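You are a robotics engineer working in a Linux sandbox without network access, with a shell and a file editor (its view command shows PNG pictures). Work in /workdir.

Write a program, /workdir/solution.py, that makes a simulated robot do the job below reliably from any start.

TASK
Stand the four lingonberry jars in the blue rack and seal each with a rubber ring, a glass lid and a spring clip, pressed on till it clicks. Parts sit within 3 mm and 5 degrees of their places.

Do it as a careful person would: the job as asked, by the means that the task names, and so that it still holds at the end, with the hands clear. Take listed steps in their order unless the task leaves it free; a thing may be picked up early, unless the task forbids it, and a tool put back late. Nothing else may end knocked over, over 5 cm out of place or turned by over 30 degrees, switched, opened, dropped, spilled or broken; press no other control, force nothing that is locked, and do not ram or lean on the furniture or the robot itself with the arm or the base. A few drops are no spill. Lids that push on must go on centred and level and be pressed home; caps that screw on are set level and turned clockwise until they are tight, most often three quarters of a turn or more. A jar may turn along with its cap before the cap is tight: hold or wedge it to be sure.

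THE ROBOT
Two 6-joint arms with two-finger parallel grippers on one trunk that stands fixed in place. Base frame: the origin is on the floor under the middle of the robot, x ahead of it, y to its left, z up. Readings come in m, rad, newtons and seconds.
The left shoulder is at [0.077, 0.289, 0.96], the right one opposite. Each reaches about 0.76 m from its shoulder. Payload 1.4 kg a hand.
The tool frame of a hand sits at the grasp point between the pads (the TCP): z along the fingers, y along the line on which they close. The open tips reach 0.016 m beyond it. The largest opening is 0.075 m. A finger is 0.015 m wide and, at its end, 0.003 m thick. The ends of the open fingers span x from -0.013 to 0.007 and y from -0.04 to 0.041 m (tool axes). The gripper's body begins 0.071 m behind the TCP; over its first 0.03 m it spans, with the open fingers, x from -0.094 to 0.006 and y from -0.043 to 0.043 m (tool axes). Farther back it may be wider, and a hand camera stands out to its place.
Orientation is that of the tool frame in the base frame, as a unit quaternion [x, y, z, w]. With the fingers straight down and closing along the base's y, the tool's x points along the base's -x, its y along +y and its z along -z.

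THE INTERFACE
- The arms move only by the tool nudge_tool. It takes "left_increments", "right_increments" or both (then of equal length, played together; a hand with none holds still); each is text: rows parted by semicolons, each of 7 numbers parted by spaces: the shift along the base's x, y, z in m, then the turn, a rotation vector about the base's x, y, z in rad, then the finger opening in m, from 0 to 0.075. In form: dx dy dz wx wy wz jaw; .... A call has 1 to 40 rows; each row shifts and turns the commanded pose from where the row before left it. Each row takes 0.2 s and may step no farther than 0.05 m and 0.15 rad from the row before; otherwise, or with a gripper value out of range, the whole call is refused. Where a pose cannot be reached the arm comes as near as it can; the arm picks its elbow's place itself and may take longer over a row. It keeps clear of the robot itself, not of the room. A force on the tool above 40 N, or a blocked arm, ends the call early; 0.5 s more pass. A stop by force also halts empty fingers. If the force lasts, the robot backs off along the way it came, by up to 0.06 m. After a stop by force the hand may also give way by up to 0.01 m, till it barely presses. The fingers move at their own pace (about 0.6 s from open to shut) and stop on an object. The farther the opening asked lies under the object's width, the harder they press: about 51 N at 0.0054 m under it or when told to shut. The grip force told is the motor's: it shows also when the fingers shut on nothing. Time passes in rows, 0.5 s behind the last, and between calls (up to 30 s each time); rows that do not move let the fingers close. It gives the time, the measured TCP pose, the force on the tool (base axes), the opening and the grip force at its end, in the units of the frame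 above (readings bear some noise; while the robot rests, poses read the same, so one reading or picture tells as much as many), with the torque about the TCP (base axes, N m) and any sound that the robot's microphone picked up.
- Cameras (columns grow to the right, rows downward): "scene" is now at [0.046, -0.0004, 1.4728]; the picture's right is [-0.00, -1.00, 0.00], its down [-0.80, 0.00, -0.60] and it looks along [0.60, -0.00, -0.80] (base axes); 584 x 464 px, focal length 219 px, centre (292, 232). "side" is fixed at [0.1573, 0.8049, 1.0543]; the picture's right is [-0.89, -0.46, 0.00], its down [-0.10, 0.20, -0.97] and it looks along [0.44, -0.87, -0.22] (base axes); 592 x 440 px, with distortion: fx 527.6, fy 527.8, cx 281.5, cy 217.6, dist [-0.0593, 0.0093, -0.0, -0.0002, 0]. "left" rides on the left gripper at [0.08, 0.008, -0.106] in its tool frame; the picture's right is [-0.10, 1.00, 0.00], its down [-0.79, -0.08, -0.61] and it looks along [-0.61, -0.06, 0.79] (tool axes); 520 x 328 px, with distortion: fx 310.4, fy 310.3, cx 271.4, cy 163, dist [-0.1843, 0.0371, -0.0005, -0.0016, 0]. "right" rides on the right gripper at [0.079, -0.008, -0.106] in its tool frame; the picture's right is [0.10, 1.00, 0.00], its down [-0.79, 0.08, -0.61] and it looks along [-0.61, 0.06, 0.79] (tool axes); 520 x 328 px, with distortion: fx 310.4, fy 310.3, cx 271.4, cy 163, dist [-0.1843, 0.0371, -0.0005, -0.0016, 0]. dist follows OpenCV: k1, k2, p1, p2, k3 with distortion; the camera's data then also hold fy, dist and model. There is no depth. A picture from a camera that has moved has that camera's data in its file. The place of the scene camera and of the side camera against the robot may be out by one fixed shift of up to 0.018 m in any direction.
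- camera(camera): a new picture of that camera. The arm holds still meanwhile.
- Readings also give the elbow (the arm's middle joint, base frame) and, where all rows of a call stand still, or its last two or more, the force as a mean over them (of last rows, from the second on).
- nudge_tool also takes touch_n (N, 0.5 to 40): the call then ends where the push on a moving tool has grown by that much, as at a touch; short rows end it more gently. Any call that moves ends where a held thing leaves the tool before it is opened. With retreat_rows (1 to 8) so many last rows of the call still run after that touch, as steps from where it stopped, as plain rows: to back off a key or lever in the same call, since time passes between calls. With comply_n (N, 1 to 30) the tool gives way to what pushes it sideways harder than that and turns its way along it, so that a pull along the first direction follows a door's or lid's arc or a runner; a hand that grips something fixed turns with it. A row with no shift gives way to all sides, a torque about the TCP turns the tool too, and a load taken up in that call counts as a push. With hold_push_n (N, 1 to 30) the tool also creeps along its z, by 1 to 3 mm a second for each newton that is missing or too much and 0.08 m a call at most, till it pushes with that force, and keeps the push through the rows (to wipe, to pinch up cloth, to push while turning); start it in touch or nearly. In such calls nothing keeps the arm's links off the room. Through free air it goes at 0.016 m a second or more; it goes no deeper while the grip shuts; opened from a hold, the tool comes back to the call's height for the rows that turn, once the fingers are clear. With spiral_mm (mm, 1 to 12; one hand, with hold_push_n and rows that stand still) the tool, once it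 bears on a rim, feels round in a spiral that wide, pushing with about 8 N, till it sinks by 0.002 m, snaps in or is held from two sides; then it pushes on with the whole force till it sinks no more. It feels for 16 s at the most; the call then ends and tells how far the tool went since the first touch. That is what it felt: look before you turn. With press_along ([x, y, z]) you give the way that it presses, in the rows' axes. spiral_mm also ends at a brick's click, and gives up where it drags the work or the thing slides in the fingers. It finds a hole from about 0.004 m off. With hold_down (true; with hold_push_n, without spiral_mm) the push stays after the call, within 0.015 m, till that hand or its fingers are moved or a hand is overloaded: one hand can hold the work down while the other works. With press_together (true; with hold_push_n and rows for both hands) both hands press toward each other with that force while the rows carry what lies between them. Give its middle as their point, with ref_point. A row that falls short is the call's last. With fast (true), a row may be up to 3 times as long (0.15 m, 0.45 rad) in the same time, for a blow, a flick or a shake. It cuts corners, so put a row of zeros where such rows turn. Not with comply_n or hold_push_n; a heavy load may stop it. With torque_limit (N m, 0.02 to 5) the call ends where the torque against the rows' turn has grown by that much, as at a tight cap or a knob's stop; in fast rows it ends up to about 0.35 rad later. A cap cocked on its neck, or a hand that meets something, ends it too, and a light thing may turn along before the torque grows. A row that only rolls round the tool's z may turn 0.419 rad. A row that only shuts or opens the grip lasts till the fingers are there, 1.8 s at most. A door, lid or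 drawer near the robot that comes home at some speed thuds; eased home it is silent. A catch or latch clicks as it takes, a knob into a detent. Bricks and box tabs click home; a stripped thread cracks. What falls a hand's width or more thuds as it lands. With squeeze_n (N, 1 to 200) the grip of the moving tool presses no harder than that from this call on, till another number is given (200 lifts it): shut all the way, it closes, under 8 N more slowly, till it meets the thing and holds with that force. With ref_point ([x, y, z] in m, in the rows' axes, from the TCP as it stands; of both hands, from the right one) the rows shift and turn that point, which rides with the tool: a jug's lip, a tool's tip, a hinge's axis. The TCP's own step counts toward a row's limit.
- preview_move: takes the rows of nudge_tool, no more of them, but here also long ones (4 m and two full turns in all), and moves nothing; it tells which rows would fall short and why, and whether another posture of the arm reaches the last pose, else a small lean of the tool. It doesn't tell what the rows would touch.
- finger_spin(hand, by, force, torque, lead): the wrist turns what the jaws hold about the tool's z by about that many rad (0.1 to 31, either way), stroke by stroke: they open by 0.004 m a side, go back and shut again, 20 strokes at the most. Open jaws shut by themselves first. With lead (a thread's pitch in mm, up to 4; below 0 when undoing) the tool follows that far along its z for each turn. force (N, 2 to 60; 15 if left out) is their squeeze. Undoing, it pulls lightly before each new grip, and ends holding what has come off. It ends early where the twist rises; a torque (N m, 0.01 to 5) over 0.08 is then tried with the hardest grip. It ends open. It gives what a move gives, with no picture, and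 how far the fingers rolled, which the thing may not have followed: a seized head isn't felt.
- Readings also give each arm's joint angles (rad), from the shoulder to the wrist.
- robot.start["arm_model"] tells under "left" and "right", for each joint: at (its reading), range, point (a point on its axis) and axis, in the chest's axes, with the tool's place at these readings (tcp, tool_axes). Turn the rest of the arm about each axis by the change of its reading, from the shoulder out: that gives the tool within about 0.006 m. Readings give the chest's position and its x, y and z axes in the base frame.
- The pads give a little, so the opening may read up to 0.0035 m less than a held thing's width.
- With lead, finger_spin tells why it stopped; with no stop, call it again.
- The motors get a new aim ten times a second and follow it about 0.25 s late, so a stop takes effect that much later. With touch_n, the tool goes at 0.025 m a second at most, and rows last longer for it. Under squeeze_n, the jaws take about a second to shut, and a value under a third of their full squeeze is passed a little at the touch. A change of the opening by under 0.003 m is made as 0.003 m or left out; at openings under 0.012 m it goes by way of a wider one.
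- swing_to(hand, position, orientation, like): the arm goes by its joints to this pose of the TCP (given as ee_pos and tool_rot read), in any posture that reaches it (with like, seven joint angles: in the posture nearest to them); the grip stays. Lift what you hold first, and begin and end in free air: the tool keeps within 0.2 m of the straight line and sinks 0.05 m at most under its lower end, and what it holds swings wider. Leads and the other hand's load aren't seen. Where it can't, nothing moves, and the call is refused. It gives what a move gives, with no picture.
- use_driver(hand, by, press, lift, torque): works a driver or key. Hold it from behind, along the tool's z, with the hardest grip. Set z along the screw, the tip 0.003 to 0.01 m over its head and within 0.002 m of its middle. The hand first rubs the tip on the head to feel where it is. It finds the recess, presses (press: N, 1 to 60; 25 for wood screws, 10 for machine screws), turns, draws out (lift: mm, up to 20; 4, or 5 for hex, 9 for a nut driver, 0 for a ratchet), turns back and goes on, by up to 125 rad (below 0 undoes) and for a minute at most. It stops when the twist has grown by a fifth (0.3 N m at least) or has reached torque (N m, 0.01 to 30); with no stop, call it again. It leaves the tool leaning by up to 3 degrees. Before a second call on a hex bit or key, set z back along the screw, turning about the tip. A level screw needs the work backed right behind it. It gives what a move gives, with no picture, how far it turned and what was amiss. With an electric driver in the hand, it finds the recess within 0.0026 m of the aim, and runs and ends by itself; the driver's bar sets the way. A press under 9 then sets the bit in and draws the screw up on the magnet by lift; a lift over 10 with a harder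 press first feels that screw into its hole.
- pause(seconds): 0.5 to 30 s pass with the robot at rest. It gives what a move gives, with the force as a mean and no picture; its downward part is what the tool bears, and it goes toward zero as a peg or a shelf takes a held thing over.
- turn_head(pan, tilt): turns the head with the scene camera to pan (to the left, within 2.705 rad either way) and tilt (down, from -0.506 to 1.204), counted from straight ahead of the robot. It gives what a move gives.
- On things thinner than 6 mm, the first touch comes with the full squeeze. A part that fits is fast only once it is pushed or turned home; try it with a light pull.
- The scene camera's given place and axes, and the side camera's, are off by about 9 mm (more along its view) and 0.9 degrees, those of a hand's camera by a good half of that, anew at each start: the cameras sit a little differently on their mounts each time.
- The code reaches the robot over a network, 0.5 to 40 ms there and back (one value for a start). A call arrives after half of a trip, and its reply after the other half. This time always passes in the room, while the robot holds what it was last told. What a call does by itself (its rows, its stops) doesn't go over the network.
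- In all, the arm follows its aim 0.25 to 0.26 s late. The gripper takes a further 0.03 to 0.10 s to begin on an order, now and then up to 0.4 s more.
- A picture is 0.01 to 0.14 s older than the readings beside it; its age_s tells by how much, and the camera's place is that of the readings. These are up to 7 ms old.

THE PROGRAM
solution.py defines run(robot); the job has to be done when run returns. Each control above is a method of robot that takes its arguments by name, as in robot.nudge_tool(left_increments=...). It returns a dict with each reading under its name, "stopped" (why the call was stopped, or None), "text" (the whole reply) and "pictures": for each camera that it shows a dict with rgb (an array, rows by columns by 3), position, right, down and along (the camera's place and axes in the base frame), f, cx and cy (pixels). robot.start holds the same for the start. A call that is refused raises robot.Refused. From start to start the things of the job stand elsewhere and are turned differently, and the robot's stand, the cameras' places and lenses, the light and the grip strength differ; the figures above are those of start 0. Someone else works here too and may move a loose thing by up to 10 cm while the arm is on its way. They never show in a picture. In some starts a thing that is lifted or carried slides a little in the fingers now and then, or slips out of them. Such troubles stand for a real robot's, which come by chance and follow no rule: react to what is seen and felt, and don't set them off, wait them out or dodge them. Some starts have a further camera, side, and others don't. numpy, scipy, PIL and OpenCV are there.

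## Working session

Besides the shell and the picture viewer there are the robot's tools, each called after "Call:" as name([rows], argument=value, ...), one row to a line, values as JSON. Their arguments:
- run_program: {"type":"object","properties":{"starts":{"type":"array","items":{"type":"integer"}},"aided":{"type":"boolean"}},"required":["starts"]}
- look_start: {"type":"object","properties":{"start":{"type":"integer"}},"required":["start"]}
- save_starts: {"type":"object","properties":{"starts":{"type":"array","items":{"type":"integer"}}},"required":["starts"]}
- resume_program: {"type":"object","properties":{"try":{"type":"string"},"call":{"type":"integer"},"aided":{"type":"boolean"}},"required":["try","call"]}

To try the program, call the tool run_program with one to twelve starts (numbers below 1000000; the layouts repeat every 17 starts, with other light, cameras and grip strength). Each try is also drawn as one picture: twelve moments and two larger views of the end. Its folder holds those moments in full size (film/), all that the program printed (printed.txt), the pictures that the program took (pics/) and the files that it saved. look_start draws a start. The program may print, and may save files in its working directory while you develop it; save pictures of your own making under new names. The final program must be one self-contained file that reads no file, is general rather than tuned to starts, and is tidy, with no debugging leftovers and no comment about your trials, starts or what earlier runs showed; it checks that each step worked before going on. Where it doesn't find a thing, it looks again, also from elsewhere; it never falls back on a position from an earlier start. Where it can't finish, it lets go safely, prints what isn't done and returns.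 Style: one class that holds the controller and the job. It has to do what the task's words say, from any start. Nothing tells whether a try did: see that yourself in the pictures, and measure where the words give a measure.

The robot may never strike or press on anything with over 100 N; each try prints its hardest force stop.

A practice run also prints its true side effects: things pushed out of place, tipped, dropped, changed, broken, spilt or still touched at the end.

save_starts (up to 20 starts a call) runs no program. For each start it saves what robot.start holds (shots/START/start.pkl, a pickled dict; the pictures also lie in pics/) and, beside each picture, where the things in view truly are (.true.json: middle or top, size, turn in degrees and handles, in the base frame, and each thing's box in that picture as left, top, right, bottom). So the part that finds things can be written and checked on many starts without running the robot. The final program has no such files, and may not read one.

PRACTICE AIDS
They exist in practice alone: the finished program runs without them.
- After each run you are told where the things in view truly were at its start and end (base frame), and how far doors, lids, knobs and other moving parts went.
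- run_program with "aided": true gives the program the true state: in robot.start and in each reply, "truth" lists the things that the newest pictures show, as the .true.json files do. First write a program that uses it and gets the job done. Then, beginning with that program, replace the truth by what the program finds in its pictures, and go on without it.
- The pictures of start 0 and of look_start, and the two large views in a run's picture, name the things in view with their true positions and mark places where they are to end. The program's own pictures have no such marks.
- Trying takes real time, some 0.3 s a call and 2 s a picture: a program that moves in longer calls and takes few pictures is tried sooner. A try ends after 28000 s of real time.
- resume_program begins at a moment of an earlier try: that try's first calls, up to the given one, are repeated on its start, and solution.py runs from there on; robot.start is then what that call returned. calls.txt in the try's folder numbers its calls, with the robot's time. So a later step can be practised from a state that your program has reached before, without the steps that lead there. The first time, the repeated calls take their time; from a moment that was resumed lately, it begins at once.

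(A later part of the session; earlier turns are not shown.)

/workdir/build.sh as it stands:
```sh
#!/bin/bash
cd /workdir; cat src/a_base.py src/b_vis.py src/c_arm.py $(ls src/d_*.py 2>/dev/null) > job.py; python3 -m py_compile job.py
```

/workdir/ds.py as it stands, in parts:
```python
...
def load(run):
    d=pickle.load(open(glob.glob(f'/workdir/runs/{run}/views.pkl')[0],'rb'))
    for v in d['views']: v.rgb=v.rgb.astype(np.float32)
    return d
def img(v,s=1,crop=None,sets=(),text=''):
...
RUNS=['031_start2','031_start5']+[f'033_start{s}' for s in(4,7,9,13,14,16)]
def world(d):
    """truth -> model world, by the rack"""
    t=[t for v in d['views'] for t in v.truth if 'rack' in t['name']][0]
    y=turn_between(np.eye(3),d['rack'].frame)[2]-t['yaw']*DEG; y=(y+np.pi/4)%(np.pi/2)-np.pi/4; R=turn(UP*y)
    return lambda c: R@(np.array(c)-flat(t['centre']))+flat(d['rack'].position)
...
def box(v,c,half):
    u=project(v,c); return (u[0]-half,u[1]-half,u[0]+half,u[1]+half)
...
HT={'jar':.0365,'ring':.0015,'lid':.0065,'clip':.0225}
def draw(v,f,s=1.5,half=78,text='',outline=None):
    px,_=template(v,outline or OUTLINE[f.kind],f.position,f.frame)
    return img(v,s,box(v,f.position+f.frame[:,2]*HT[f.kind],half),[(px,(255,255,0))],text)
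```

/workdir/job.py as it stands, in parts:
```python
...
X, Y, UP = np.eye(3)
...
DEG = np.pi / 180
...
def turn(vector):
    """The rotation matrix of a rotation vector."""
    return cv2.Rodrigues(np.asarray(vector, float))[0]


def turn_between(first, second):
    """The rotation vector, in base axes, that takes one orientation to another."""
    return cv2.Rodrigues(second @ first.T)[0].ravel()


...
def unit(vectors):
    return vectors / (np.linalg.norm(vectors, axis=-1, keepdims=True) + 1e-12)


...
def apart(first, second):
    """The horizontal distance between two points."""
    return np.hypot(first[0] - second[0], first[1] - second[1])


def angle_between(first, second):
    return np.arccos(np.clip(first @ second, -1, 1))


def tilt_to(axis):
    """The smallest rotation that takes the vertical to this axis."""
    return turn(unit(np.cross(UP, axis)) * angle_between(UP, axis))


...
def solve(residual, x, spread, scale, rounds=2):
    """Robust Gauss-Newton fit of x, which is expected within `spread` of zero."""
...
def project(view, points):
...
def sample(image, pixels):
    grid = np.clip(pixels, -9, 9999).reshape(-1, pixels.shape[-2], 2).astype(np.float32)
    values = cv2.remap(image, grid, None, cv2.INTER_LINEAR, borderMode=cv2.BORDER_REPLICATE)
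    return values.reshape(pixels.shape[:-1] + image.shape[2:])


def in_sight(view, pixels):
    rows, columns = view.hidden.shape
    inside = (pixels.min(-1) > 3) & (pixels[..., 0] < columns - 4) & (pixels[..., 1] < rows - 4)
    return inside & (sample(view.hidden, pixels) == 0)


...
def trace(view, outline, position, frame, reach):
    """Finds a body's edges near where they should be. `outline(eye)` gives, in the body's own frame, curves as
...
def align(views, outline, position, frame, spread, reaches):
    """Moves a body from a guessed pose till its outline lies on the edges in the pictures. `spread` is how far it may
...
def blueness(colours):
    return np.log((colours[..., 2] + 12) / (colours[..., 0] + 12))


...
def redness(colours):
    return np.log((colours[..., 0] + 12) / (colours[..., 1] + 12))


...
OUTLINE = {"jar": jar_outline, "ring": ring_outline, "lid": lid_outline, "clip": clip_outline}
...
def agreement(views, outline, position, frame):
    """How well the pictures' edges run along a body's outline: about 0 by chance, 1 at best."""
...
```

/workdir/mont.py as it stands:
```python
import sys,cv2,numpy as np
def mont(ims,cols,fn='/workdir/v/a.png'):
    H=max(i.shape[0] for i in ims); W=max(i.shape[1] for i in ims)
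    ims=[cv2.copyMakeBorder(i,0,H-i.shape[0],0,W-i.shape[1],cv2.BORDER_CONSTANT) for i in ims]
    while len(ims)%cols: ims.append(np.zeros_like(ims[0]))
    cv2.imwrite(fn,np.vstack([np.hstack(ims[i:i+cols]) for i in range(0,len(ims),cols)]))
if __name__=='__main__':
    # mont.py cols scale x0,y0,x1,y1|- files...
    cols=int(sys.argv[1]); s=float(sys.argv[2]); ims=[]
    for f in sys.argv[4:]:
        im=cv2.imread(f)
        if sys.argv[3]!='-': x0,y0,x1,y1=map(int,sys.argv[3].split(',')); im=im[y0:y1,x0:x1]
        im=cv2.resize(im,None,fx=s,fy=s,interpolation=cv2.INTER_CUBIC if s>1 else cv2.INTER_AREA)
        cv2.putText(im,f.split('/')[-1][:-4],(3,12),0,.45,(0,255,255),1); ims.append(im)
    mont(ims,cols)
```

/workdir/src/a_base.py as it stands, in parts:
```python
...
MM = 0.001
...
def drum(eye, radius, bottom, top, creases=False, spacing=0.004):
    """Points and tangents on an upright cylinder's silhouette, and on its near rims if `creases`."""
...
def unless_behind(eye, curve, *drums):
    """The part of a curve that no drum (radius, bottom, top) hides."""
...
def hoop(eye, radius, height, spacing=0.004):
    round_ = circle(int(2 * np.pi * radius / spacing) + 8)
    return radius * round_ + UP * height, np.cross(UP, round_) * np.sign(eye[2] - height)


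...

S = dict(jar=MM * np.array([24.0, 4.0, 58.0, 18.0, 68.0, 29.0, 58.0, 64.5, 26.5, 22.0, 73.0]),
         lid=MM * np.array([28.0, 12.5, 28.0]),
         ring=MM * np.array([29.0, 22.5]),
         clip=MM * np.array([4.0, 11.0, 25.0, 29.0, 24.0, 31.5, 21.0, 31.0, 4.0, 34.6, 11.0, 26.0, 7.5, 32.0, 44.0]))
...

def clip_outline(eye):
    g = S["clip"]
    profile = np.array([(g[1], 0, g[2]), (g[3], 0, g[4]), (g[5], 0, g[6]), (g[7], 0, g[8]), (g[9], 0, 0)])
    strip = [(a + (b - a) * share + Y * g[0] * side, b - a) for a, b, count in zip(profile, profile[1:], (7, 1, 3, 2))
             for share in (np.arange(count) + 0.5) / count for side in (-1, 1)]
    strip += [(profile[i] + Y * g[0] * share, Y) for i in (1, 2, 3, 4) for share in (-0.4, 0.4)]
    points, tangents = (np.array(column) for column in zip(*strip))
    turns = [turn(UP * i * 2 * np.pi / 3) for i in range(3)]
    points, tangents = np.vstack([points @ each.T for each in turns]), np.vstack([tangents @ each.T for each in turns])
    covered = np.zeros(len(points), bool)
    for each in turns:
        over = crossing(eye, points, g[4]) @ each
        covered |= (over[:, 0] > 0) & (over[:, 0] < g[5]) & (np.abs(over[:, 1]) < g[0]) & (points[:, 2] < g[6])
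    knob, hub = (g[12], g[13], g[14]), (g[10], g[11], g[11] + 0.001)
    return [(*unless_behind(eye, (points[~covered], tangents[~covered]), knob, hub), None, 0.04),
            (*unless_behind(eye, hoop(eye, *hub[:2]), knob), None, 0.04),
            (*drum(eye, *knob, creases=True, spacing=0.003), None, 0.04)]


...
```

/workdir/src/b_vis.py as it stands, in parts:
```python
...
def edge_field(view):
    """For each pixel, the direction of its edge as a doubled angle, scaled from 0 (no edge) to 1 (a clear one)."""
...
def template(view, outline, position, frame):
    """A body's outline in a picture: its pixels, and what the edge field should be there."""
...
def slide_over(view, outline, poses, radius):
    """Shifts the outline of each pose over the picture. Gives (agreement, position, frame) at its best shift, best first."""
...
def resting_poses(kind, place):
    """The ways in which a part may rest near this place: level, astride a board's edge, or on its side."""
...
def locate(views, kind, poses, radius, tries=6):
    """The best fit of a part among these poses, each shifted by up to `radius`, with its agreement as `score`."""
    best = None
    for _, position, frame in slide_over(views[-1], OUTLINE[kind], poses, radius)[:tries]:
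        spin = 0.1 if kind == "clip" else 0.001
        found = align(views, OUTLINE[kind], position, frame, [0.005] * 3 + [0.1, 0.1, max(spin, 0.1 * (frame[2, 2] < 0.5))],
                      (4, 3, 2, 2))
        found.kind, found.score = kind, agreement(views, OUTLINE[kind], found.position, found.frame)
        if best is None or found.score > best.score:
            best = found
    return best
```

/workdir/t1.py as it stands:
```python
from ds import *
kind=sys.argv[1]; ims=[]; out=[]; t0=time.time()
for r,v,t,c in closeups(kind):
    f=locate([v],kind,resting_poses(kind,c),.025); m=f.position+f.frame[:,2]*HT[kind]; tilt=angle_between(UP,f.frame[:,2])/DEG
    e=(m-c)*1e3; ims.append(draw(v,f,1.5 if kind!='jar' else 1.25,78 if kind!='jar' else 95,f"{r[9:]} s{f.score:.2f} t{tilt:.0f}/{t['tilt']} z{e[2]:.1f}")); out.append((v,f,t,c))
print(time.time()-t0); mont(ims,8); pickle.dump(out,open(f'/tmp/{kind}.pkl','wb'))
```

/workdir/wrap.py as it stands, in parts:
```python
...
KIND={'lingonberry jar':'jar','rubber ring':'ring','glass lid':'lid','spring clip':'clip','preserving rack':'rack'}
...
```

```bash
cd /workdir && cat > t3.py <<'E'
from ds import *
from scipy.spatial import cKDTree
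kind=sys.argv[1]; data=pickle.load(open(f'/tmp/{kind}.pkl','rb')); O=OUTLINE[kind]
data=[(v,f,t,c) for v,f,t,c in data if abs(angle_between(UP,f.frame[:,2])/DEG-t['tilt'])<7]
def proj(v,p,R):
    cs=O((v.origin-p)@R); P=np.vstack([c[0] for c in cs]); T=np.vstack([c[1] for c in cs])
    u=project(v,p+P@R.T); a=unit(project(v,p+(P+1e-4*unit(T))@R.T)-u); return u,a[:,::-1]*(-1,1)
def res(v,p,R,e):
    u,n=proj(v,p,R); i=cKDTree(np.c_[u,6*n]).query(np.c_[e.pixels,6*e.normals])[1]; return ((u[i]-e.pixels)*n[i]).sum(1)
S0=S[kind].copy(); n=len(S0)
for it in range(6):
    H=np.eye(n)/.003**2; g=(S[kind]-S0)/.003**2; keep=[]; tot=[]
    for v,f,t,c in data:
        e=trace(v,O,f.position,f.frame,3 if it<3 else 2); r=res(v,f.position,f.frame,e); J=[]
        for k in range(n):
            S[kind][k]+=1e-4; J.append((res(v,f.position,f.frame,e)-r)/1e-4); S[kind][k]-=1e-4
        for k in range(6):
            x=np.zeros(6); x[k]=1e-4 if k<3 else 2e-3; J.append((res(v,f.position+x[:3],turn(x[3:])@f.frame,e)-r)/x[k])
        J=np.array(J).T; J[np.abs(J[:,:n]).max(1)>6000]=0; w=.3/(.6**2+r**2); N=J.T@(J*w[:,None]); b=J.T@(w*r)
        ez=(f.position+f.frame[:,2]*HT[kind]-c)[2]+.0008-(.0005 if kind=='ring' else 0)
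        N[n:,n:]+=np.diag([1e4,1e4,1/.0015**2,100,100,100]); b[n+2]+=ez/.0015**2
        if t['tilt']<1:
            tv=turn_between(np.eye(3),tilt_to(f.frame[:,2]))[:2]; N[n+3,n+3]+=1/.01**2; N[n+4,n+4]+=1/.01**2; b[n+3:n+5]+=tv/.01**2
        K=np.linalg.inv(N[n:,n:]); H+=N[:n,:n]-N[:n,n:]@K@N[n:,:n]; g+=b[:n]-N[:n,n:]@K@b[n:]; keep.append((K,N[n:,:n],b[n:])); tot+=list(r)
    ds=-np.linalg.solve(H,g); S[kind]+=ds
    for (v,f,t,c),(K,B,b) in zip(data,keep):
        x=-K@(b+B@ds); f.position=f.position+x[:3]; f.frame=turn(x[3:])@f.frame
    print(it,(S[kind]*1e3).round(2),np.median(np.abs(tot)).round(3))
print('sd',(np.sqrt(np.diag(np.linalg.inv(H)))*1e3).round(2))
E=[]
for v,f,t,c in data:
    f2=align([v],O,f.position,f.frame,[.02]*3+[.1,.1,.1 if kind=='clip' or t['tilt']>50 else .001],(3,2,2,2)); E.append(((f2.position+f2.frame[:,2]*HT[kind]-c)[2]*1e3,angle_between(UP,f2.frame[:,2])/DEG-t['tilt'],agreement([v],O,f2.position,f2.frame)))
E=np.array(E); print('z,tilt,score mean',E.mean(0),'sd',E.std(0))
E
for k in ring lid jar clip; do echo $k; python3 t3.py $k; done
```

```text
ring
0 [28.21 21.39] 0.326
1 [28.22 21.3 ] 0.238
2 [28.23 21.27] 0.261
3 [28.23 21.25] 0.274
4 [28.22 21.24] 0.278
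5 [28.22 21.24] 0.278
sd [0.05 0.04]
z,tilt,score mean [0.6294 1.9211 0.9662] sd [1.4412 0.6541 0.0088]
lid
0 [27.51 11.65 27.7 ] 0.397
1 [27.42 11.46 27.53] 0.462
2 [27.46 11.36 27.54] 0.441
3 [27.48 11.33 27.55] 0.413
4 [27.48 11.32 27.55] 0.406
5 [27.48 11.32 27.55] 0.395
sd [0.05 0.12 0.08]
z,tilt,score mean [-1.182   1.5684  0.8337] sd [2.3016 1.8651 0.0797]
jar
0 [23.94  3.76 57.39 17.9  67.65 28.9  57.88 63.92 26.6  22.   73.  ] 0.745
1 [23.91  3.76 57.19 17.85 67.57 28.88 58.08 63.65 26.64 22.   73.  ] 0.721
2 [23.86  3.73 56.96 17.81 67.43 28.84 58.21 63.43 26.64 22.   73.  ] 0.719
3 [23.81  3.67 56.71 17.77 67.23 28.81 58.28 63.15 26.6  22.   73.  ] 0.667
4 [23.77  3.7  56.59 17.72 67.19 28.79 58.43 63.04 26.56 22.   73.  ] 0.664
5 [23.78  3.69 56.43 17.74 67.09 28.82 58.5  62.9  26.55 22.   73.  ] 0.652
sd [0.04 0.12 0.13 0.05 0.12 0.06 0.15 0.13 0.04 3.   3.  ]
z,tilt,score mean [-1.8428  1.4013  0.6499] sd [2.9855 1.7008 0.0618]
clip
0 [ 4.41 11.   24.96 28.52 24.71 31.11 21.39 30.67  3.42 34.25 11.02 25.73  7.5  31.36 43.62] 0.721
1 [ 4.55 11.   25.16 28.26 25.09 30.93 21.98 30.46  3.16 34.13 11.03 25.83  7.5  31.4  43.67] 0.486
2 [ 4.6  11.   25.36 28.19 25.38 30.88 22.42 30.37  3.02 34.08 11.04 26.03  7.53 31.62 43.86] 0.38
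3 [ 4.61 11.   25.5  28.11 25.54 30.8  22.68 30.24  3.02 33.97 11.03 26.24  7.54 31.8  43.93] 0.331
4 [ 4.62 11.   25.65 28.1  25.71 30.78 22.88 30.16  2.99 33.93 11.03 26.41  7.57 32.   44.02] 0.318
5 [ 4.62 11.   25.73 28.08 25.8  30.77 22.99 30.08  2.9  33.9  11.02 26.51  7.59 32.14 44.04] 0.313
sd [0.03 3.   0.24 0.09 0.23 0.09 0.26 0.1  0.37 0.11 0.05 0.25 0.03 0.25 0.23]
z,tilt,score mean [-0.9597  0.5557  0.6237] sd [1.2791 0.6564 0.0569]
```

```bash
cd /workdir && cat > t4.py <<'E'
from ds import *
S['jar'][:]=MM*np.array([23.78,3.69,56.43,17.74,67.09,28.82,58.5,62.9,26.55,22.,73.])
data=pickle.load(open('/tmp/jar.pkl','rb')); ims=[]
for i in (0,8,14,17,2,30):
    v,f,t,c=data[i]; f=align([v],jar_outline,f.position,f.frame,[.02]*3+[.1,.1,.1],(3,2,2,2)); f.kind='jar'
    ims.append(img(v,3,box(v,f.position+f.frame[:,2]*.04,90)))
mont(ims,3)
E
python3 t4.py
```

```text
(no output)
```

View /workdir/v/a.png

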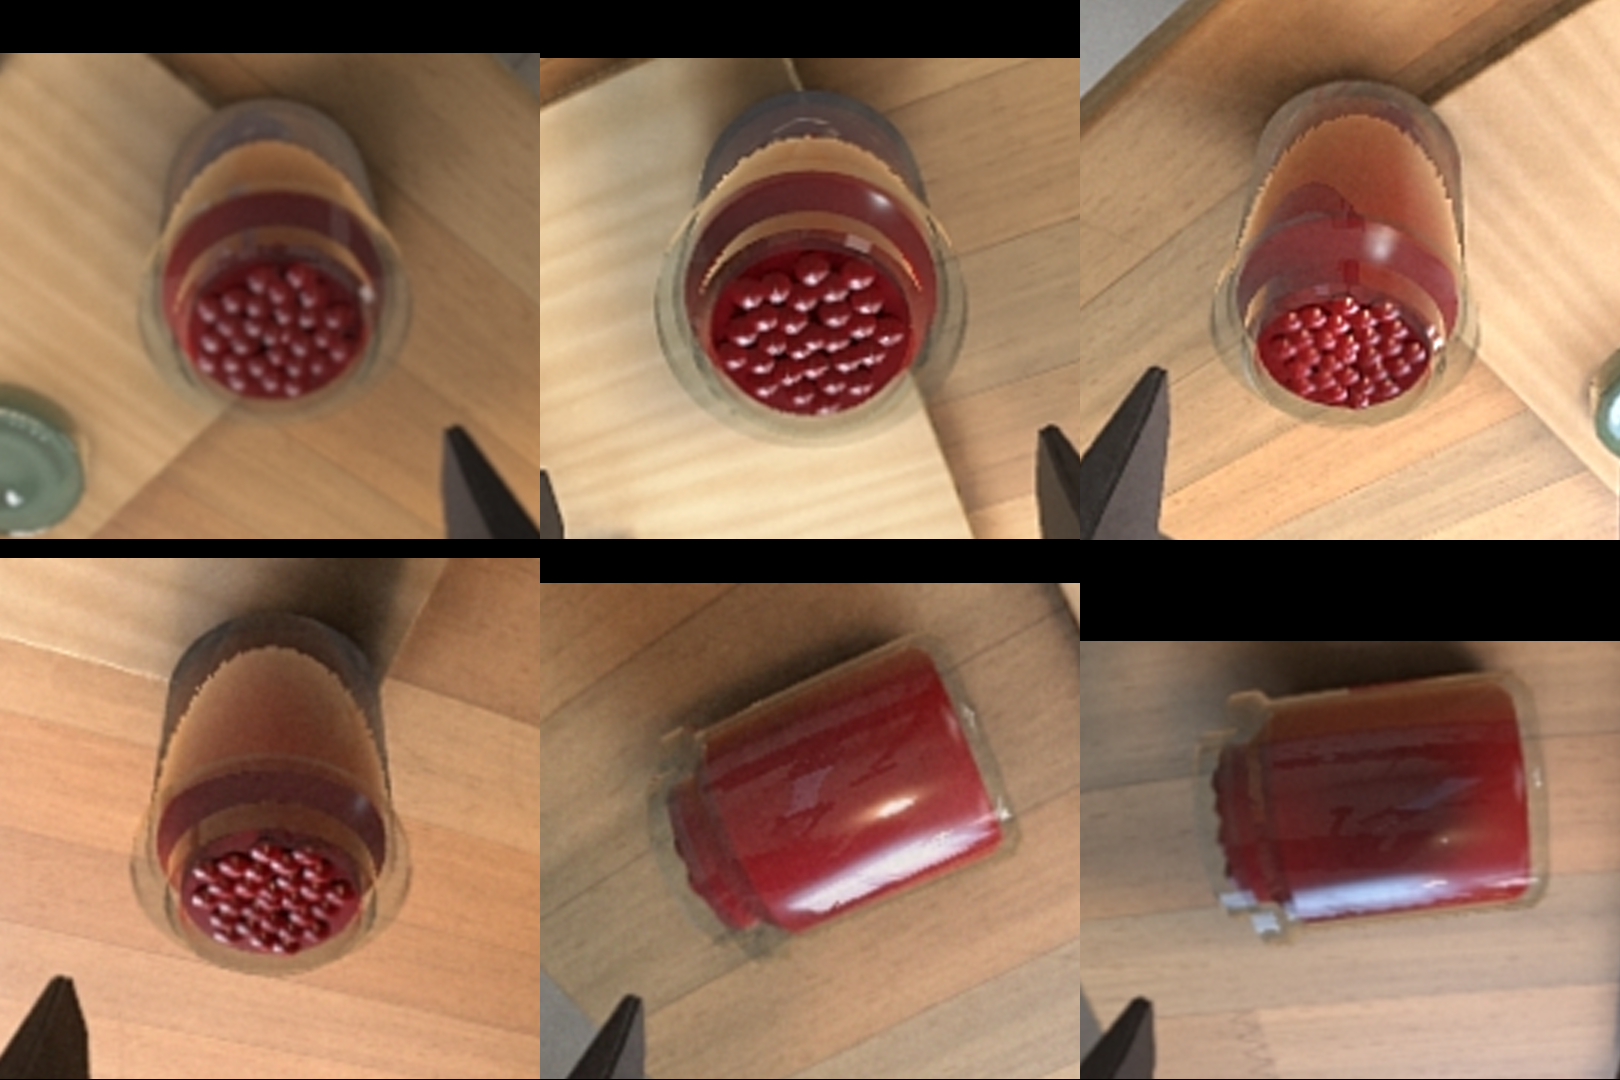

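```bash
cd /workdir && python3 - <<'E'
import re
s=open('src/a_base.py').read()
a=s.index('S = dict(jar'); b=s.index('def clip_outline')
s=s[:a]+'''S = dict(jar=MM * np.array([23.9, 3.7, 56.0, 18.5, 66.0, 28.8, 58.5, 63.0, 26.5, 1.0]),
         lid=MM * np.array([27.5, 11.3, 27.5, 1.0]),
         ring=MM * np.array([28.2, 0.3, 2.7, 21.3, 4.0]),
         clip=MM * np.array([4.6, 11.0, 25.8, 28.1, 25.8, 30.8, 23.0, 30.1, 2.9, 33.9, 11.0, 26.5, 7.6, 32.2, 44.1]))


def jar_outline(eye):
    g = S["jar"]
    fruit, heap, flange = (g[0], g[1], g[2]), (g[3], g[2], g[4]), (g[5], g[6], g[7])
    curves = [(*unless_behind(eye, drum(eye, *flange), fruit, heap), None, 0.05),
              (*unless_behind(eye, drum(eye, g[8], g[9], g[6]), flange), None, 0.05)]
    if eye[2] - g[4] > 0.4 * np.hypot(*eye[:2]):
        return curves + [(*unless_behind(eye, hoop(eye, g[0], g[2], 0.003), heap), redness, 0.06),
                         (*hoop(eye, g[3], g[4], 0.003), redness, 0.06)]
    return curves + [(*unless_behind(eye, drum(eye, *fruit), heap), redness, 0.06),
                     (*unless_behind(eye, drum(eye, *heap), fruit), redness, 0.06)]


def lid_outline(eye):
    g = S["lid"]
    return [(*hoop(eye, g[0], g[1], 0.003), greenness, 0.05),
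            (*unless_behind(eye, drum(eye, g[2], g[3] - 0.001, g[3]), (g[2], 0.003, g[1])), None, 0.05)]


def ring_outline(eye):
    g = S["ring"]
    inner, tangents = hoop(eye, g[3], g[4])
    return [(*drum(eye, *g[:3], spacing=0.003), redness, 0.08), (inner, -tangents, redness, 0.08)]


'''+s[b:]
open('src/a_base.py','w').write(s)
E
./build.sh; for k in ring lid jar; do echo $k; python3 t1.py $k;  python3 t3.py $k | tail -4; done
```

```text
ring
1.7656886577606201
4 [28.49  1.13  2.49 21.04  3.71] 0.184
5 [28.49  1.16  2.48 21.04  3.71] 0.183
sd [0.22 1.21 1.2  0.16 1.19]
z,tilt,score mean [-0.1013  0.9416  0.9667] sd [1.3872 0.4528 0.0088]
lid
2.875549793243408
4 [27.69  9.84 27.69 -0.58] 0.401
5 [27.72  9.7  27.71 -0.74] 0.398
sd [0.16 0.96 0.19 1.05]
z,tilt,score mean [-0.9557  1.6077  0.8438] sd [2.324  1.9044 0.0435]
jar
6.683390855789185
4 [24.26  4.43 54.26 18.44 66.59 29.04 59.62 62.9  26.44  1.04] 0.451
5 [24.29  4.72 54.34 18.43 66.82 29.05 59.97 63.08 26.43  1.27] 0.431
sd [0.04 0.3  0.27 0.04 0.26 0.06 0.28 0.27 0.05 0.3 ]
z,tilt,score mean [-1.2477  1.6088  0.6886] sd [2.1116 1.5264 0.0832]
```

View /workdir/v/a.png

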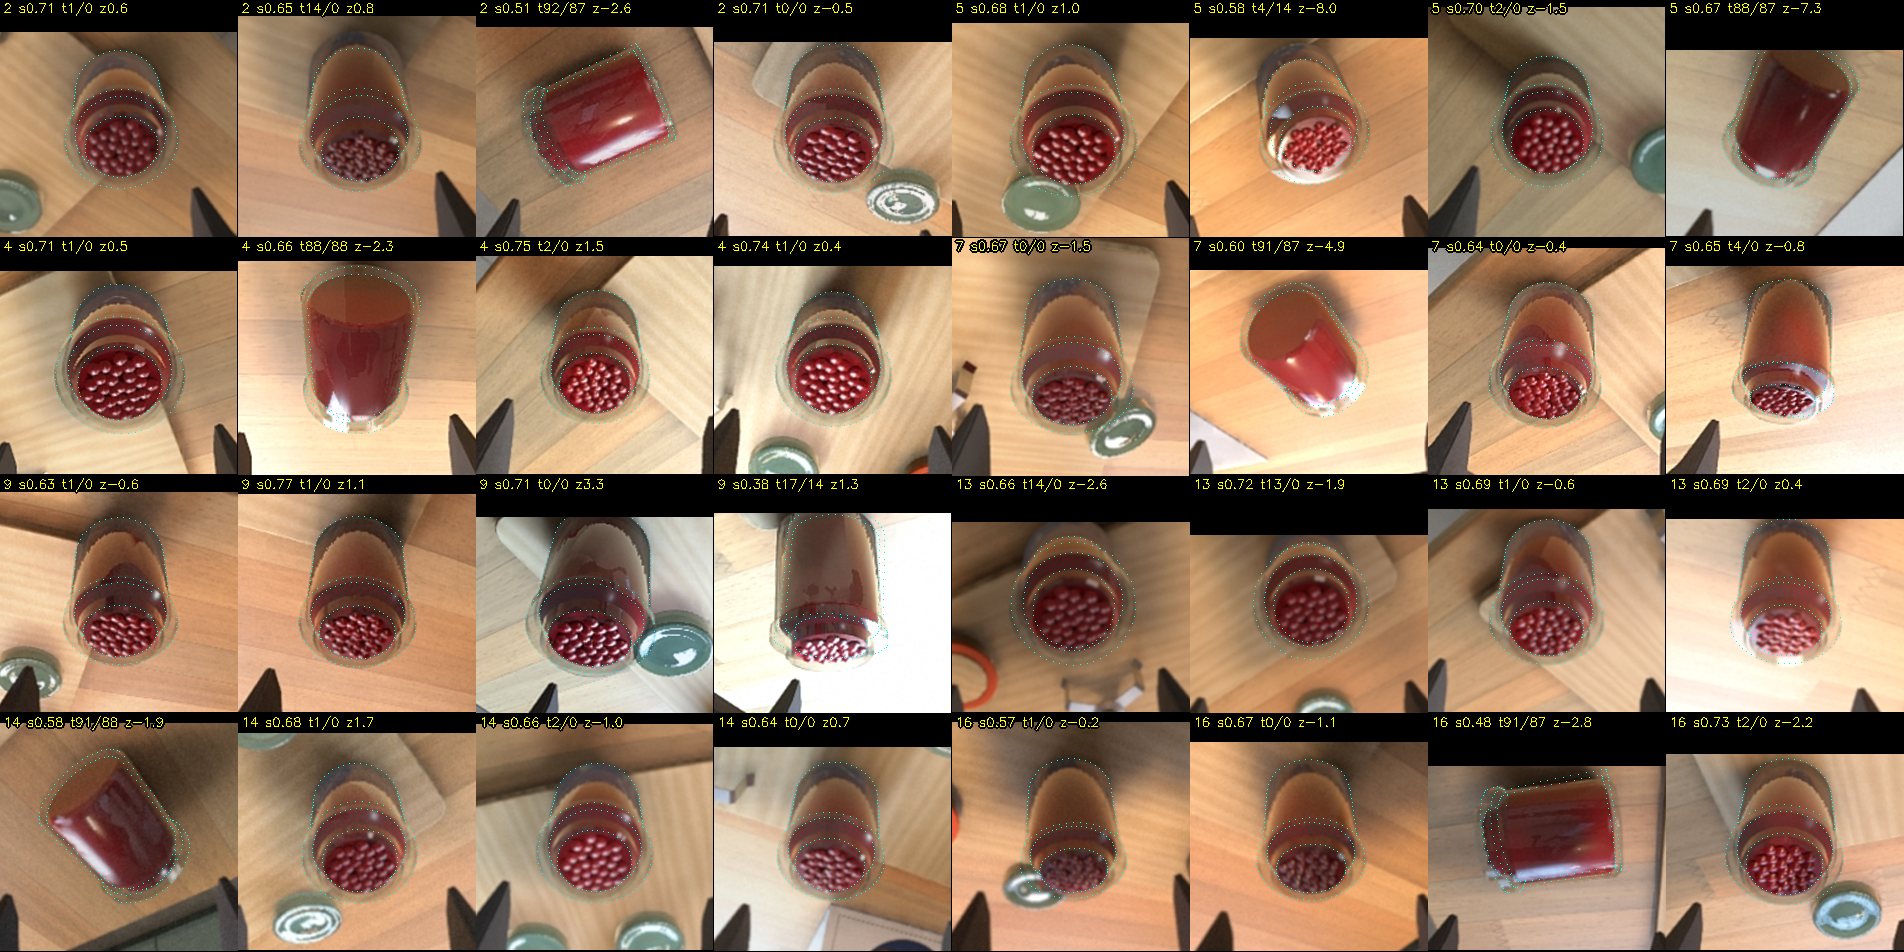

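```bash
cd /workdir && python3 - <<'E'
s=open('src/a_base.py').read()
a=s.index('S = dict(jar'); b=s.index('def jar_outline')
s=s[:a]+'''S = dict(jar=MM * np.array([24.2, 4.7, 54.4, 18.4, 66.8, 29.0, 60.0, 63.1, 26.4, 1.3]),
         lid=MM * np.array([27.5, 11.3, 27.5, 1.0]),
         ring=MM * np.array([28.5, 1.1, 2.5, 21.05, 3.7]),
         clip=MM * np.array([4.6, 11.0, 25.8, 28.1, 25.8, 30.8, 23.0, 30.1, 2.9, 33.9, 11.0, 26.5, 7.6, 32.2, 44.1]))


'''+s[b:]
open('src/a_base.py','w').write(s)
E
./build.sh; cat > t4.py <<'E'
from ds import *
ims=[]
for r in RUNS[:8:2]+[RUNS[1],RUNS[7]]:
    V=[v for v in load(r)['views'] if v.tag=='survey']
    ims+=[img(v,1) for v in (V[0],V[1],V[5])]
mont(ims,3)
E
python3 t4.py
```

```text
(no output)
```

View /workdir/v/a.png

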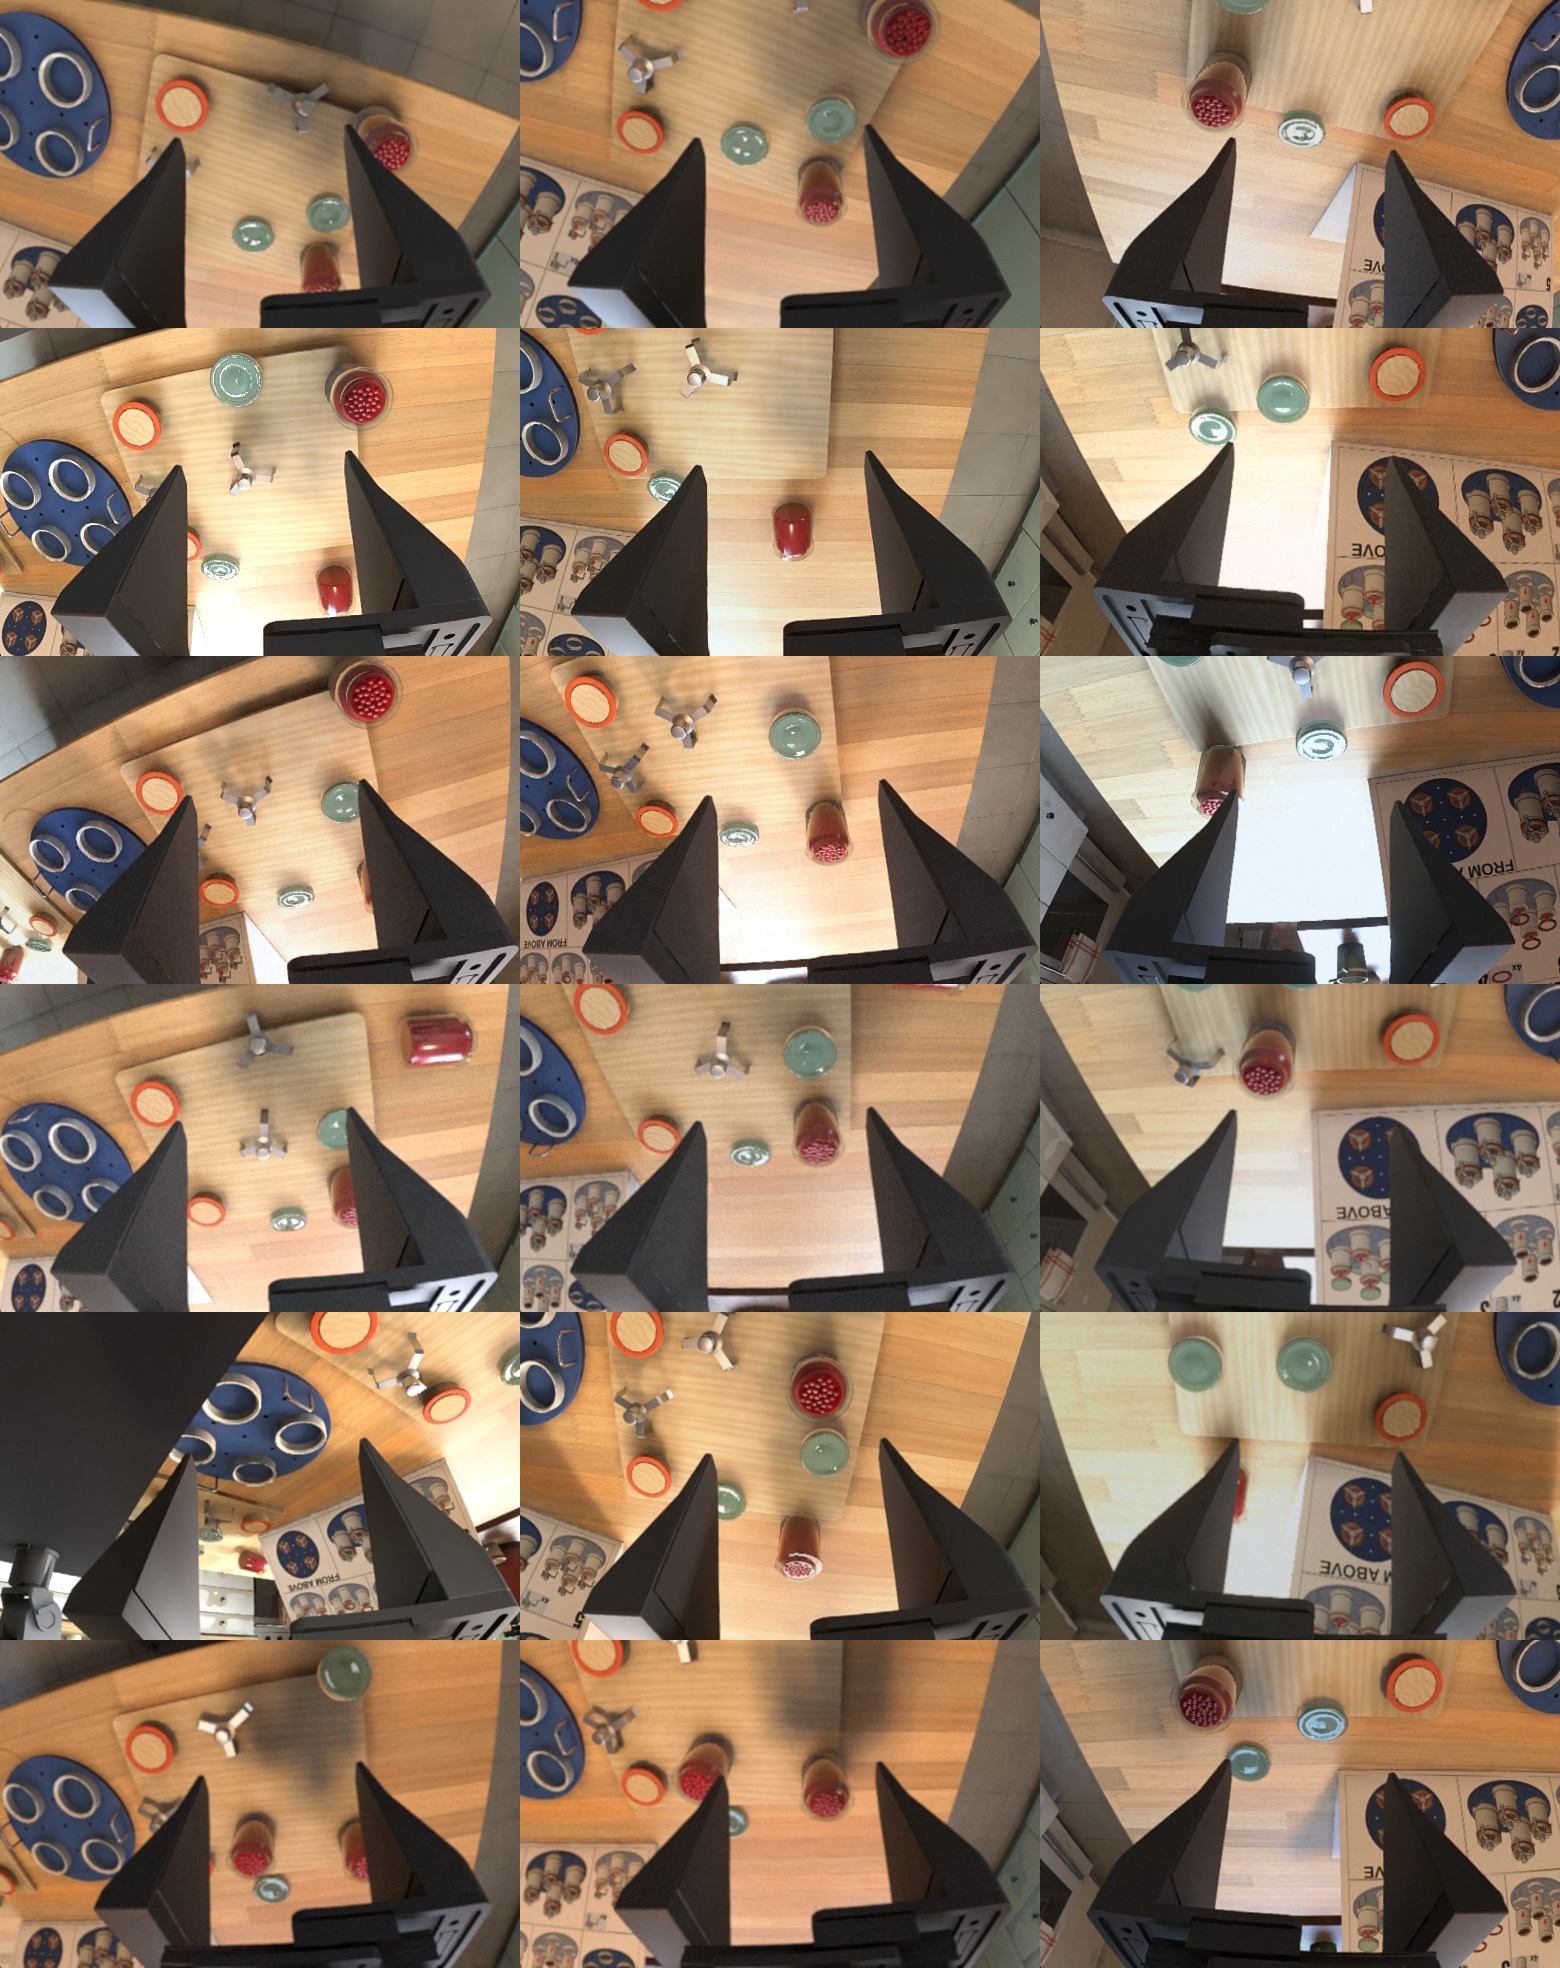

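```bash
cd /workdir && cat >> src/b_vis.py <<'E'


def from_above(view, height):
    """The picture as a map of the table at this height, 2 mm to a cell: the cells' places, colours, and which are seen."""
    places = np.dstack([*np.meshgrid(np.arange(0.15, 0.8, 0.002), np.arange(-0.7, 0.7, 0.002), indexing="ij")])
    places = np.dstack([places, np.full(places.shape[:2], height)])
    pixels = project(view, places)
    offsets = places - view.origin
    near = (offsets @ view.axes[:, 2] > 0.6 * np.linalg.norm(offsets, axis=2)) & (np.linalg.norm(offsets, axis=2) < 0.5)
    return places, sample(view.rgb, pixels), in_sight(view, pixels) & near


def band_mean(values, seen, inner, outer):
    """The mean of a map's seen cells between two distances, in mm, from each cell."""
    distance = 2 * np.hypot(*np.mgrid[-25:26, -25:26])
    band = ((distance >= inner) & (distance <= outer)).astype(np.float32)
    weight = cv2.filter2D(seen.astype(np.float32), -1, band)
    return cv2.filter2D((values * seen).astype(np.float32), -1, band) / np.maximum(weight, 1)


def clip_likeness(colours, seen):
    """How well a map's edges form a clip's hub and three arms round each cell."""
    field = edge_field(Record(rgb=colours, hidden=(~seen).astype(np.uint8)))
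    above = Record(origin=UP * 10, axes=np.array([Y, X, -UP]).T, focal=np.full(2, 5000.0), centre=np.full(2, 20.0),
                   lens=np.zeros(5))
    best = np.zeros(seen.shape, np.float32)
    for yaw in np.arange(0, 120, 10) * DEG:
        pixels, wanted = template(above, clip_outline, np.zeros(3), turn(UP * yaw))
        top = (np.abs(np.linalg.norm(pixels - 20, axis=1) - 9.5) < 4.3)
        kernel = np.zeros((41, 41, 2), np.float32)
        np.add.at(kernel, tuple(pixels[top].round().astype(int).T[::-1]), wanted[top] / top.sum())
        best = np.maximum(best, sum(cv2.filter2D(field[..., i], -1, kernel[..., i]) for i in (0, 1)))
    return best


def suspects(view, kind):
    """The places on the table that look most like a part of this kind."""
    places, colours, seen = from_above(view, {"jar": 0.795, "ring": 0.765, "lid": 0.757, "clip": 0.772}[kind])
    if not seen.any():
        return []
    red = np.clip(redness(colours), -0.15, 1.1)
    if kind == "jar":
        likeness = band_mean(red, seen, 0, 15) - band_mean(red, seen, 38, 50) - 0.2
    elif kind == "ring":
        likeness = band_mean(red, seen, 22, 28) - np.maximum(band_mean(red, seen, 0, 17), band_mean(red, seen, 33, 39)) - 0.12
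    elif kind == "lid":
        likeness = band_mean(red, seen, 32, 40) - band_mean(red, seen, 0, 26) - 0.05
        likeness *= band_mean(blueness(colours), seen, 0, 26) < 0.35
    else:
        likeness = clip_likeness(colours, seen) - 0.2
    likeness = likeness * seen
    peaks = (likeness > 0) & (likeness == cv2.dilate(likeness, np.ones((35, 35))))
    return list(places[peaks][np.argsort(-likeness[peaks])[:6]])
E
python3 - <<'E'
s=open('/workdir/src/b_vis.py').read()
s=s.replace('''        if best is None or found.score > best.score:
            best = found
    return best''','''        options.append(found)
    return max(options, key=lambda found: found.score + 0.06 * (found.frame[2, 2] > np.cos(7 * DEG)))''').replace('''    best = None
    for _, position, frame in slide_over(views[-1], OUTLINE[kind], poses, radius)[:tries]:''','''    ranked = slide_over(views[-1], OUTLINE[kind], poses, radius)
    options = []
    for _, position, frame in ranked[:tries] + [option for option in ranked[tries:] if option[2][2, 2] > 0.999][:1]:''')
open('/workdir/src/b_vis.py','w').write(s)
E
./build.sh; cat > t5.py <<'E'
from ds import *
from multiprocessing import Pool
cv2.setNumThreads(1)
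def one(r):
    d=load(r); W=world(d); out=[]
    T={}
    for v in d['views']:
        for t in v.truth:
            if t['name'] in KIND and 'rack' not in t['name']: T[tuple(t['centre'])]=t
    for i,v in enumerate(d['views']):
        if isinstance(v.tag,dict): continue
        for kind in OUTLINE:
            t0=time.time(); P=suspects(v,kind); t1=time.time()-t0
            for p in P:
                f=locate([v],kind,resting_poses(kind,p),.03 if kind=='jar' else .012,4); m=f.position+f.frame[:,2]*HT[kind]
                e=[(apart(W(c),m),t) for c,t in T.items() if KIND[t['name']]==kind]; e=min(e,key=lambda e:e[0])
                out.append(dict(run=r,view=i,kind=kind,p=p,f=f,err=e[0],t=e[1],dist=np.linalg.norm(m-v.origin),tag=v.tag,t1=t1))
    return out,[(r,t) for t in T.values()]
t0=time.time()
with Pool(2) as p: R=p.map(one,RUNS)
print(time.time()-t0); pickle.dump(R,open('/tmp/det.pkl','wb'))
E
OMP_NUM_THREADS=1 python3 t5.py; cat > t6.py <<'E'
from ds import *
R=pickle.load(open('/tmp/det.pkl','rb')); D=[x for r in R for x in r[0]]; T=[x for r in R for x in r[1]]
for kind in OUTLINE:
    K=[x for x in D if x['kind']==kind]; good=[x for x in K if x['err']<.02]; bad=[x for x in K if x['err']>=.02]
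    print(kind,len(good),len(bad),'suspect time',np.mean([x['t1'] for x in K]).round(2))
    print(' good score',np.percentile([x['f'].score for x in good],[0,10,25,50,90]).round(2),'fit',np.percentile([x['f'].fit for x in good],[0,10,25,50,90]).round(2))
    print(' bad top',[(x['run'][9:],x['view'],round(x['f'].score,2),round(x['f'].fit,2),round(x['err'],2)) for x in sorted(bad,key=lambda x:-x['f'].score)[:12]])
    print(' best per thing',sorted(round(max([x['f'].score for x in good if x['run']==r and x['t']['centre']==t['centre']]+[0]),2) for r,t in T if KIND[t['name']]==kind))
E
python3 t6.py | sed 's/np.float64//g; s/[()]//g'
```

```text
143.74334001541138
jar 78 367 suspect time 0.06
 good score [0.41 0.47 0.54 0.67 0.75] fit [0.4  0.55 0.65 0.72 0.81]
 bad top ['13', 5, 0.69, 0.34, 0.3, '13', 19, 0.68, 0.41, 0.37, '16', 19, 0.67, 0.43, 0.33, '9', 19, 0.67, 0.49, 0.19, '9', 20, 0.65, 0.49, 0.23, '5', 16, 0.64, 0.28, 0.35, '7', 19, 0.64, 0.45, 0.29, '9', 21, 0.64, 0.42, 0.22, '16', 16, 0.63, 0.44, 0.14, '13', 15, 0.63, 0.34, 0.38, '5', 19, 0.62, 0.39, 0.24, '2', 3, 0.62, 0.37, 0.41]
 best per thing [0.51, 0.57, 0.58, 0.59, 0.63, 0.64, 0.69, 0.69, 0.7, 0.7, 0.7, 0.7, 0.71, 0.71, 0.71, 0.71, 0.71, 0.72, 0.72, 0.73, 0.73, 0.74, 0.74, 0.74, 0.75, 0.75, 0.77, 0.77, 0.77, 0.78, 0.79, 0.82]
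ring 195 108 suspect time 0.08
 good score [0.23 0.8  0.87 0.93 0.97] fit [0.21 0.96 0.99 1.   1.  ]
 bad top ['13', 4, 0.93, 0.7, 0.1, '5', 2, 0.88, 0.62, 0.13, '5', 6, 0.87, 0.59, 0.13, '13', 6, 0.86, 0.45, 0.12, '7', 2, 0.86, 0.4, 0.11, '9', 0, 0.85, 0.7, 0.12, '13', 2, 0.83, 0.35, 0.12, '16', 4, 0.83, 0.61, 0.13, '7', 4, 0.82, 0.52, 0.1, '9', 1, 0.82, 0.99, 0.02, '5', 5, 0.82, 0.61, 0.12, '9', 2, 0.81, 0.95, 0.02]
 best per thing [0.94, 0.95, 0.95, 0.96, 0.96, 0.96, 0.96, 0.97, 0.97, 0.97, 0.97, 0.97, 0.97, 0.97, 0.97, 0.97, 0.97, 0.97, 0.97, 0.97, 0.97, 0.97, 0.97, 0.97, 0.97, 0.97, 0.98, 0.98, 0.98, 0.98, 0.98, 0.98]
lid 92 580 suspect time 0.08
 good score [0.47 0.65 0.74 0.83 0.89] fit [0.66 0.72 0.78 0.85 0.93]
 bad top ['9', 15, 0.94, 0.86, 0.29, '2', 2, 0.94, 0.82, 0.28, '16', 0, 0.93, 0.88, 0.25, '13', 16, 0.93, 0.84, 0.29, '16', 15, 0.93, 0.85, 0.25, '4', 15, 0.92, 0.89, 0.24, '4', 0, 0.92, 0.94, 0.19, '2', 0, 0.92, 0.58, 0.36, '5', 0, 0.92, 0.67, 0.29, '5', 2, 0.91, 0.59, 0.31, '5', 16, 0.91, 0.56, 0.29, '13', 0, 0.91, 0.85, 0.29]
 best per thing [0, 0.71, 0.79, 0.79, 0.83, 0.84, 0.84, 0.84, 0.84, 0.85, 0.85, 0.85, 0.86, 0.86, 0.86, 0.87, 0.88, 0.88, 0.88, 0.89, 0.89, 0.89, 0.89, 0.9, 0.9, 0.9, 0.9, 0.9, 0.91, 0.91, 0.91, 0.91]
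clip 84 588 suspect time 0.26
 good score [0.35 0.45 0.53 0.57 0.63] fit [0.72 0.77 0.83 0.86 0.9 ]
 bad top ['7', 20, 0.62, 0.79, 0.22, '7', 19, 0.59, 0.85, 0.22, '9', 19, 0.59, 0.86, 0.15, '4', 19, 0.58, 0.84, 0.18, '14', 21, 0.57, 0.84, 0.26, '14', 20, 0.56, 0.89, 0.26, '7', 0, 0.51, 0.81, 0.21, '13', 19, 0.51, 0.75, 0.14, '2', 19, 0.49, 0.73, 0.1, '2', 0, 0.47, 0.85, 0.11, '16', 3, 0.45, 0.6, 0.13, '16', 19, 0.44, 0.73, 0.16]
 best per thing [0.55, 0.55, 0.56, 0.56, 0.56, 0.57, 0.58, 0.58, 0.58, 0.6, 0.6, 0.6, 0.6, 0.61, 0.63, 0.63, 0.63, 0.63, 0.63, 0.64, 0.64, 0.64, 0.65, 0.67]
```

```bash
cd /workdir && cat > t6.py <<'E'
from ds import *
R=pickle.load(open('/tmp/det.pkl','rb')); D=[x for r in R for x in r[0]]; T=[x for r in R for x in r[1]]
L={r:load(r) for r in RUNS}; ims=[]
for x in D: x['q']=np.sqrt(max(x['f'].score,0)*x['f'].fit)
for kind in OUTLINE:
    K=[x for x in D if x['kind']==kind and apart(x['f'].position,L[x['run']]['rack'].position)>.13]; good=[x for x in K if x['err']<.03]; bad=[x for x in K if x['err']>=.03]
    print(kind,len(good),len(bad))
    print(' good q',np.percentile([x['q'] for x in good],[0,10,25,50,90]).round(2))
    B=sorted(bad,key=lambda x:-x['q'])
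    print(' bad top',[round(x['q'],2) for x in B[:24]])
    print(' best per thing',sorted(round(max([x['q'] for x in good if x['run']==r and x['t']['centre']==t['centre']]+[0]),2) for r,t in T if KIND[t['name']]==kind)[:8])
    for x in (B[:12] if kind!='clip' else B[:24]): ims.append(draw(L[x['run']]['views'][x['view']],x['f'],1.5,50,f"{kind} {x['run'][9:]} {x['view']} q{x['q']:.2f}"))
    for r,t in T:
        if KIND[t['name']]==kind and not [x for x in good if x['run']==r and x['t']['centre']==t['centre']]: print('missed',r,t['centre'],t['tilt'])
mont(ims,12)
E
python3 t6.py | sed 's/np.float64//g; s/[()]//g'
```

```text
jar 86 218
 good q [0.33 0.52 0.56 0.67 0.76]
 bad top [0.57, 0.56, 0.55, 0.55, 0.53, 0.53, 0.52, 0.51, 0.5, 0.49, 0.49, 0.48, 0.48, 0.47, 0.47, 0.46, 0.46, 0.46, 0.46, 0.46, 0.45, 0.45, 0.45, 0.45]
 best per thing [0.54, 0.54, 0.54, 0.58, 0.59, 0.67, 0.68, 0.69]
ring 212 52
 good q [0.22 0.85 0.91 0.96 0.98]
 bad top [0.89, 0.85, 0.84, 0.84, 0.84, 0.83, 0.83, 0.83, 0.78, 0.62, 0.47, 0.34, 0.34, 0.3, 0.3, 0.27, 0.27, 0.23, 0.23, 0.22, 0.19, 0.19, 0.19, 0.18]
 best per thing [0.97, 0.97, 0.97, 0.98, 0.98, 0.98, 0.98, 0.98]
lid 94 286
 good q [0.37 0.71 0.77 0.81 0.89]
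 bad top [0.86, 0.84, 0.8, 0.79, 0.78, 0.78, 0.77, 0.76, 0.76, 0.76, 0.75, 0.75, 0.75, 0.74, 0.74, 0.74, 0.74, 0.74, 0.74, 0.73, 0.72, 0.72, 0.71, 0.71]
 best per thing [0, 0.68, 0.77, 0.79, 0.8, 0.81, 0.81, 0.81]
missed 033_start9 [0.611, -0.396, 0.754] 17
clip 86 260
 good q [0.32 0.6  0.65 0.69 0.75]
 bad top [0.71, 0.71, 0.71, 0.7, 0.7, 0.69, 0.64, 0.63, 0.62, 0.6, 0.57, 0.55, 0.53, 0.52, 0.51, 0.49, 0.49, 0.48, 0.47, 0.43, 0.43, 0.42, 0.42, 0.41]
 best per thing [0.64, 0.66, 0.67, 0.68, 0.68, 0.68, 0.68, 0.69]
```

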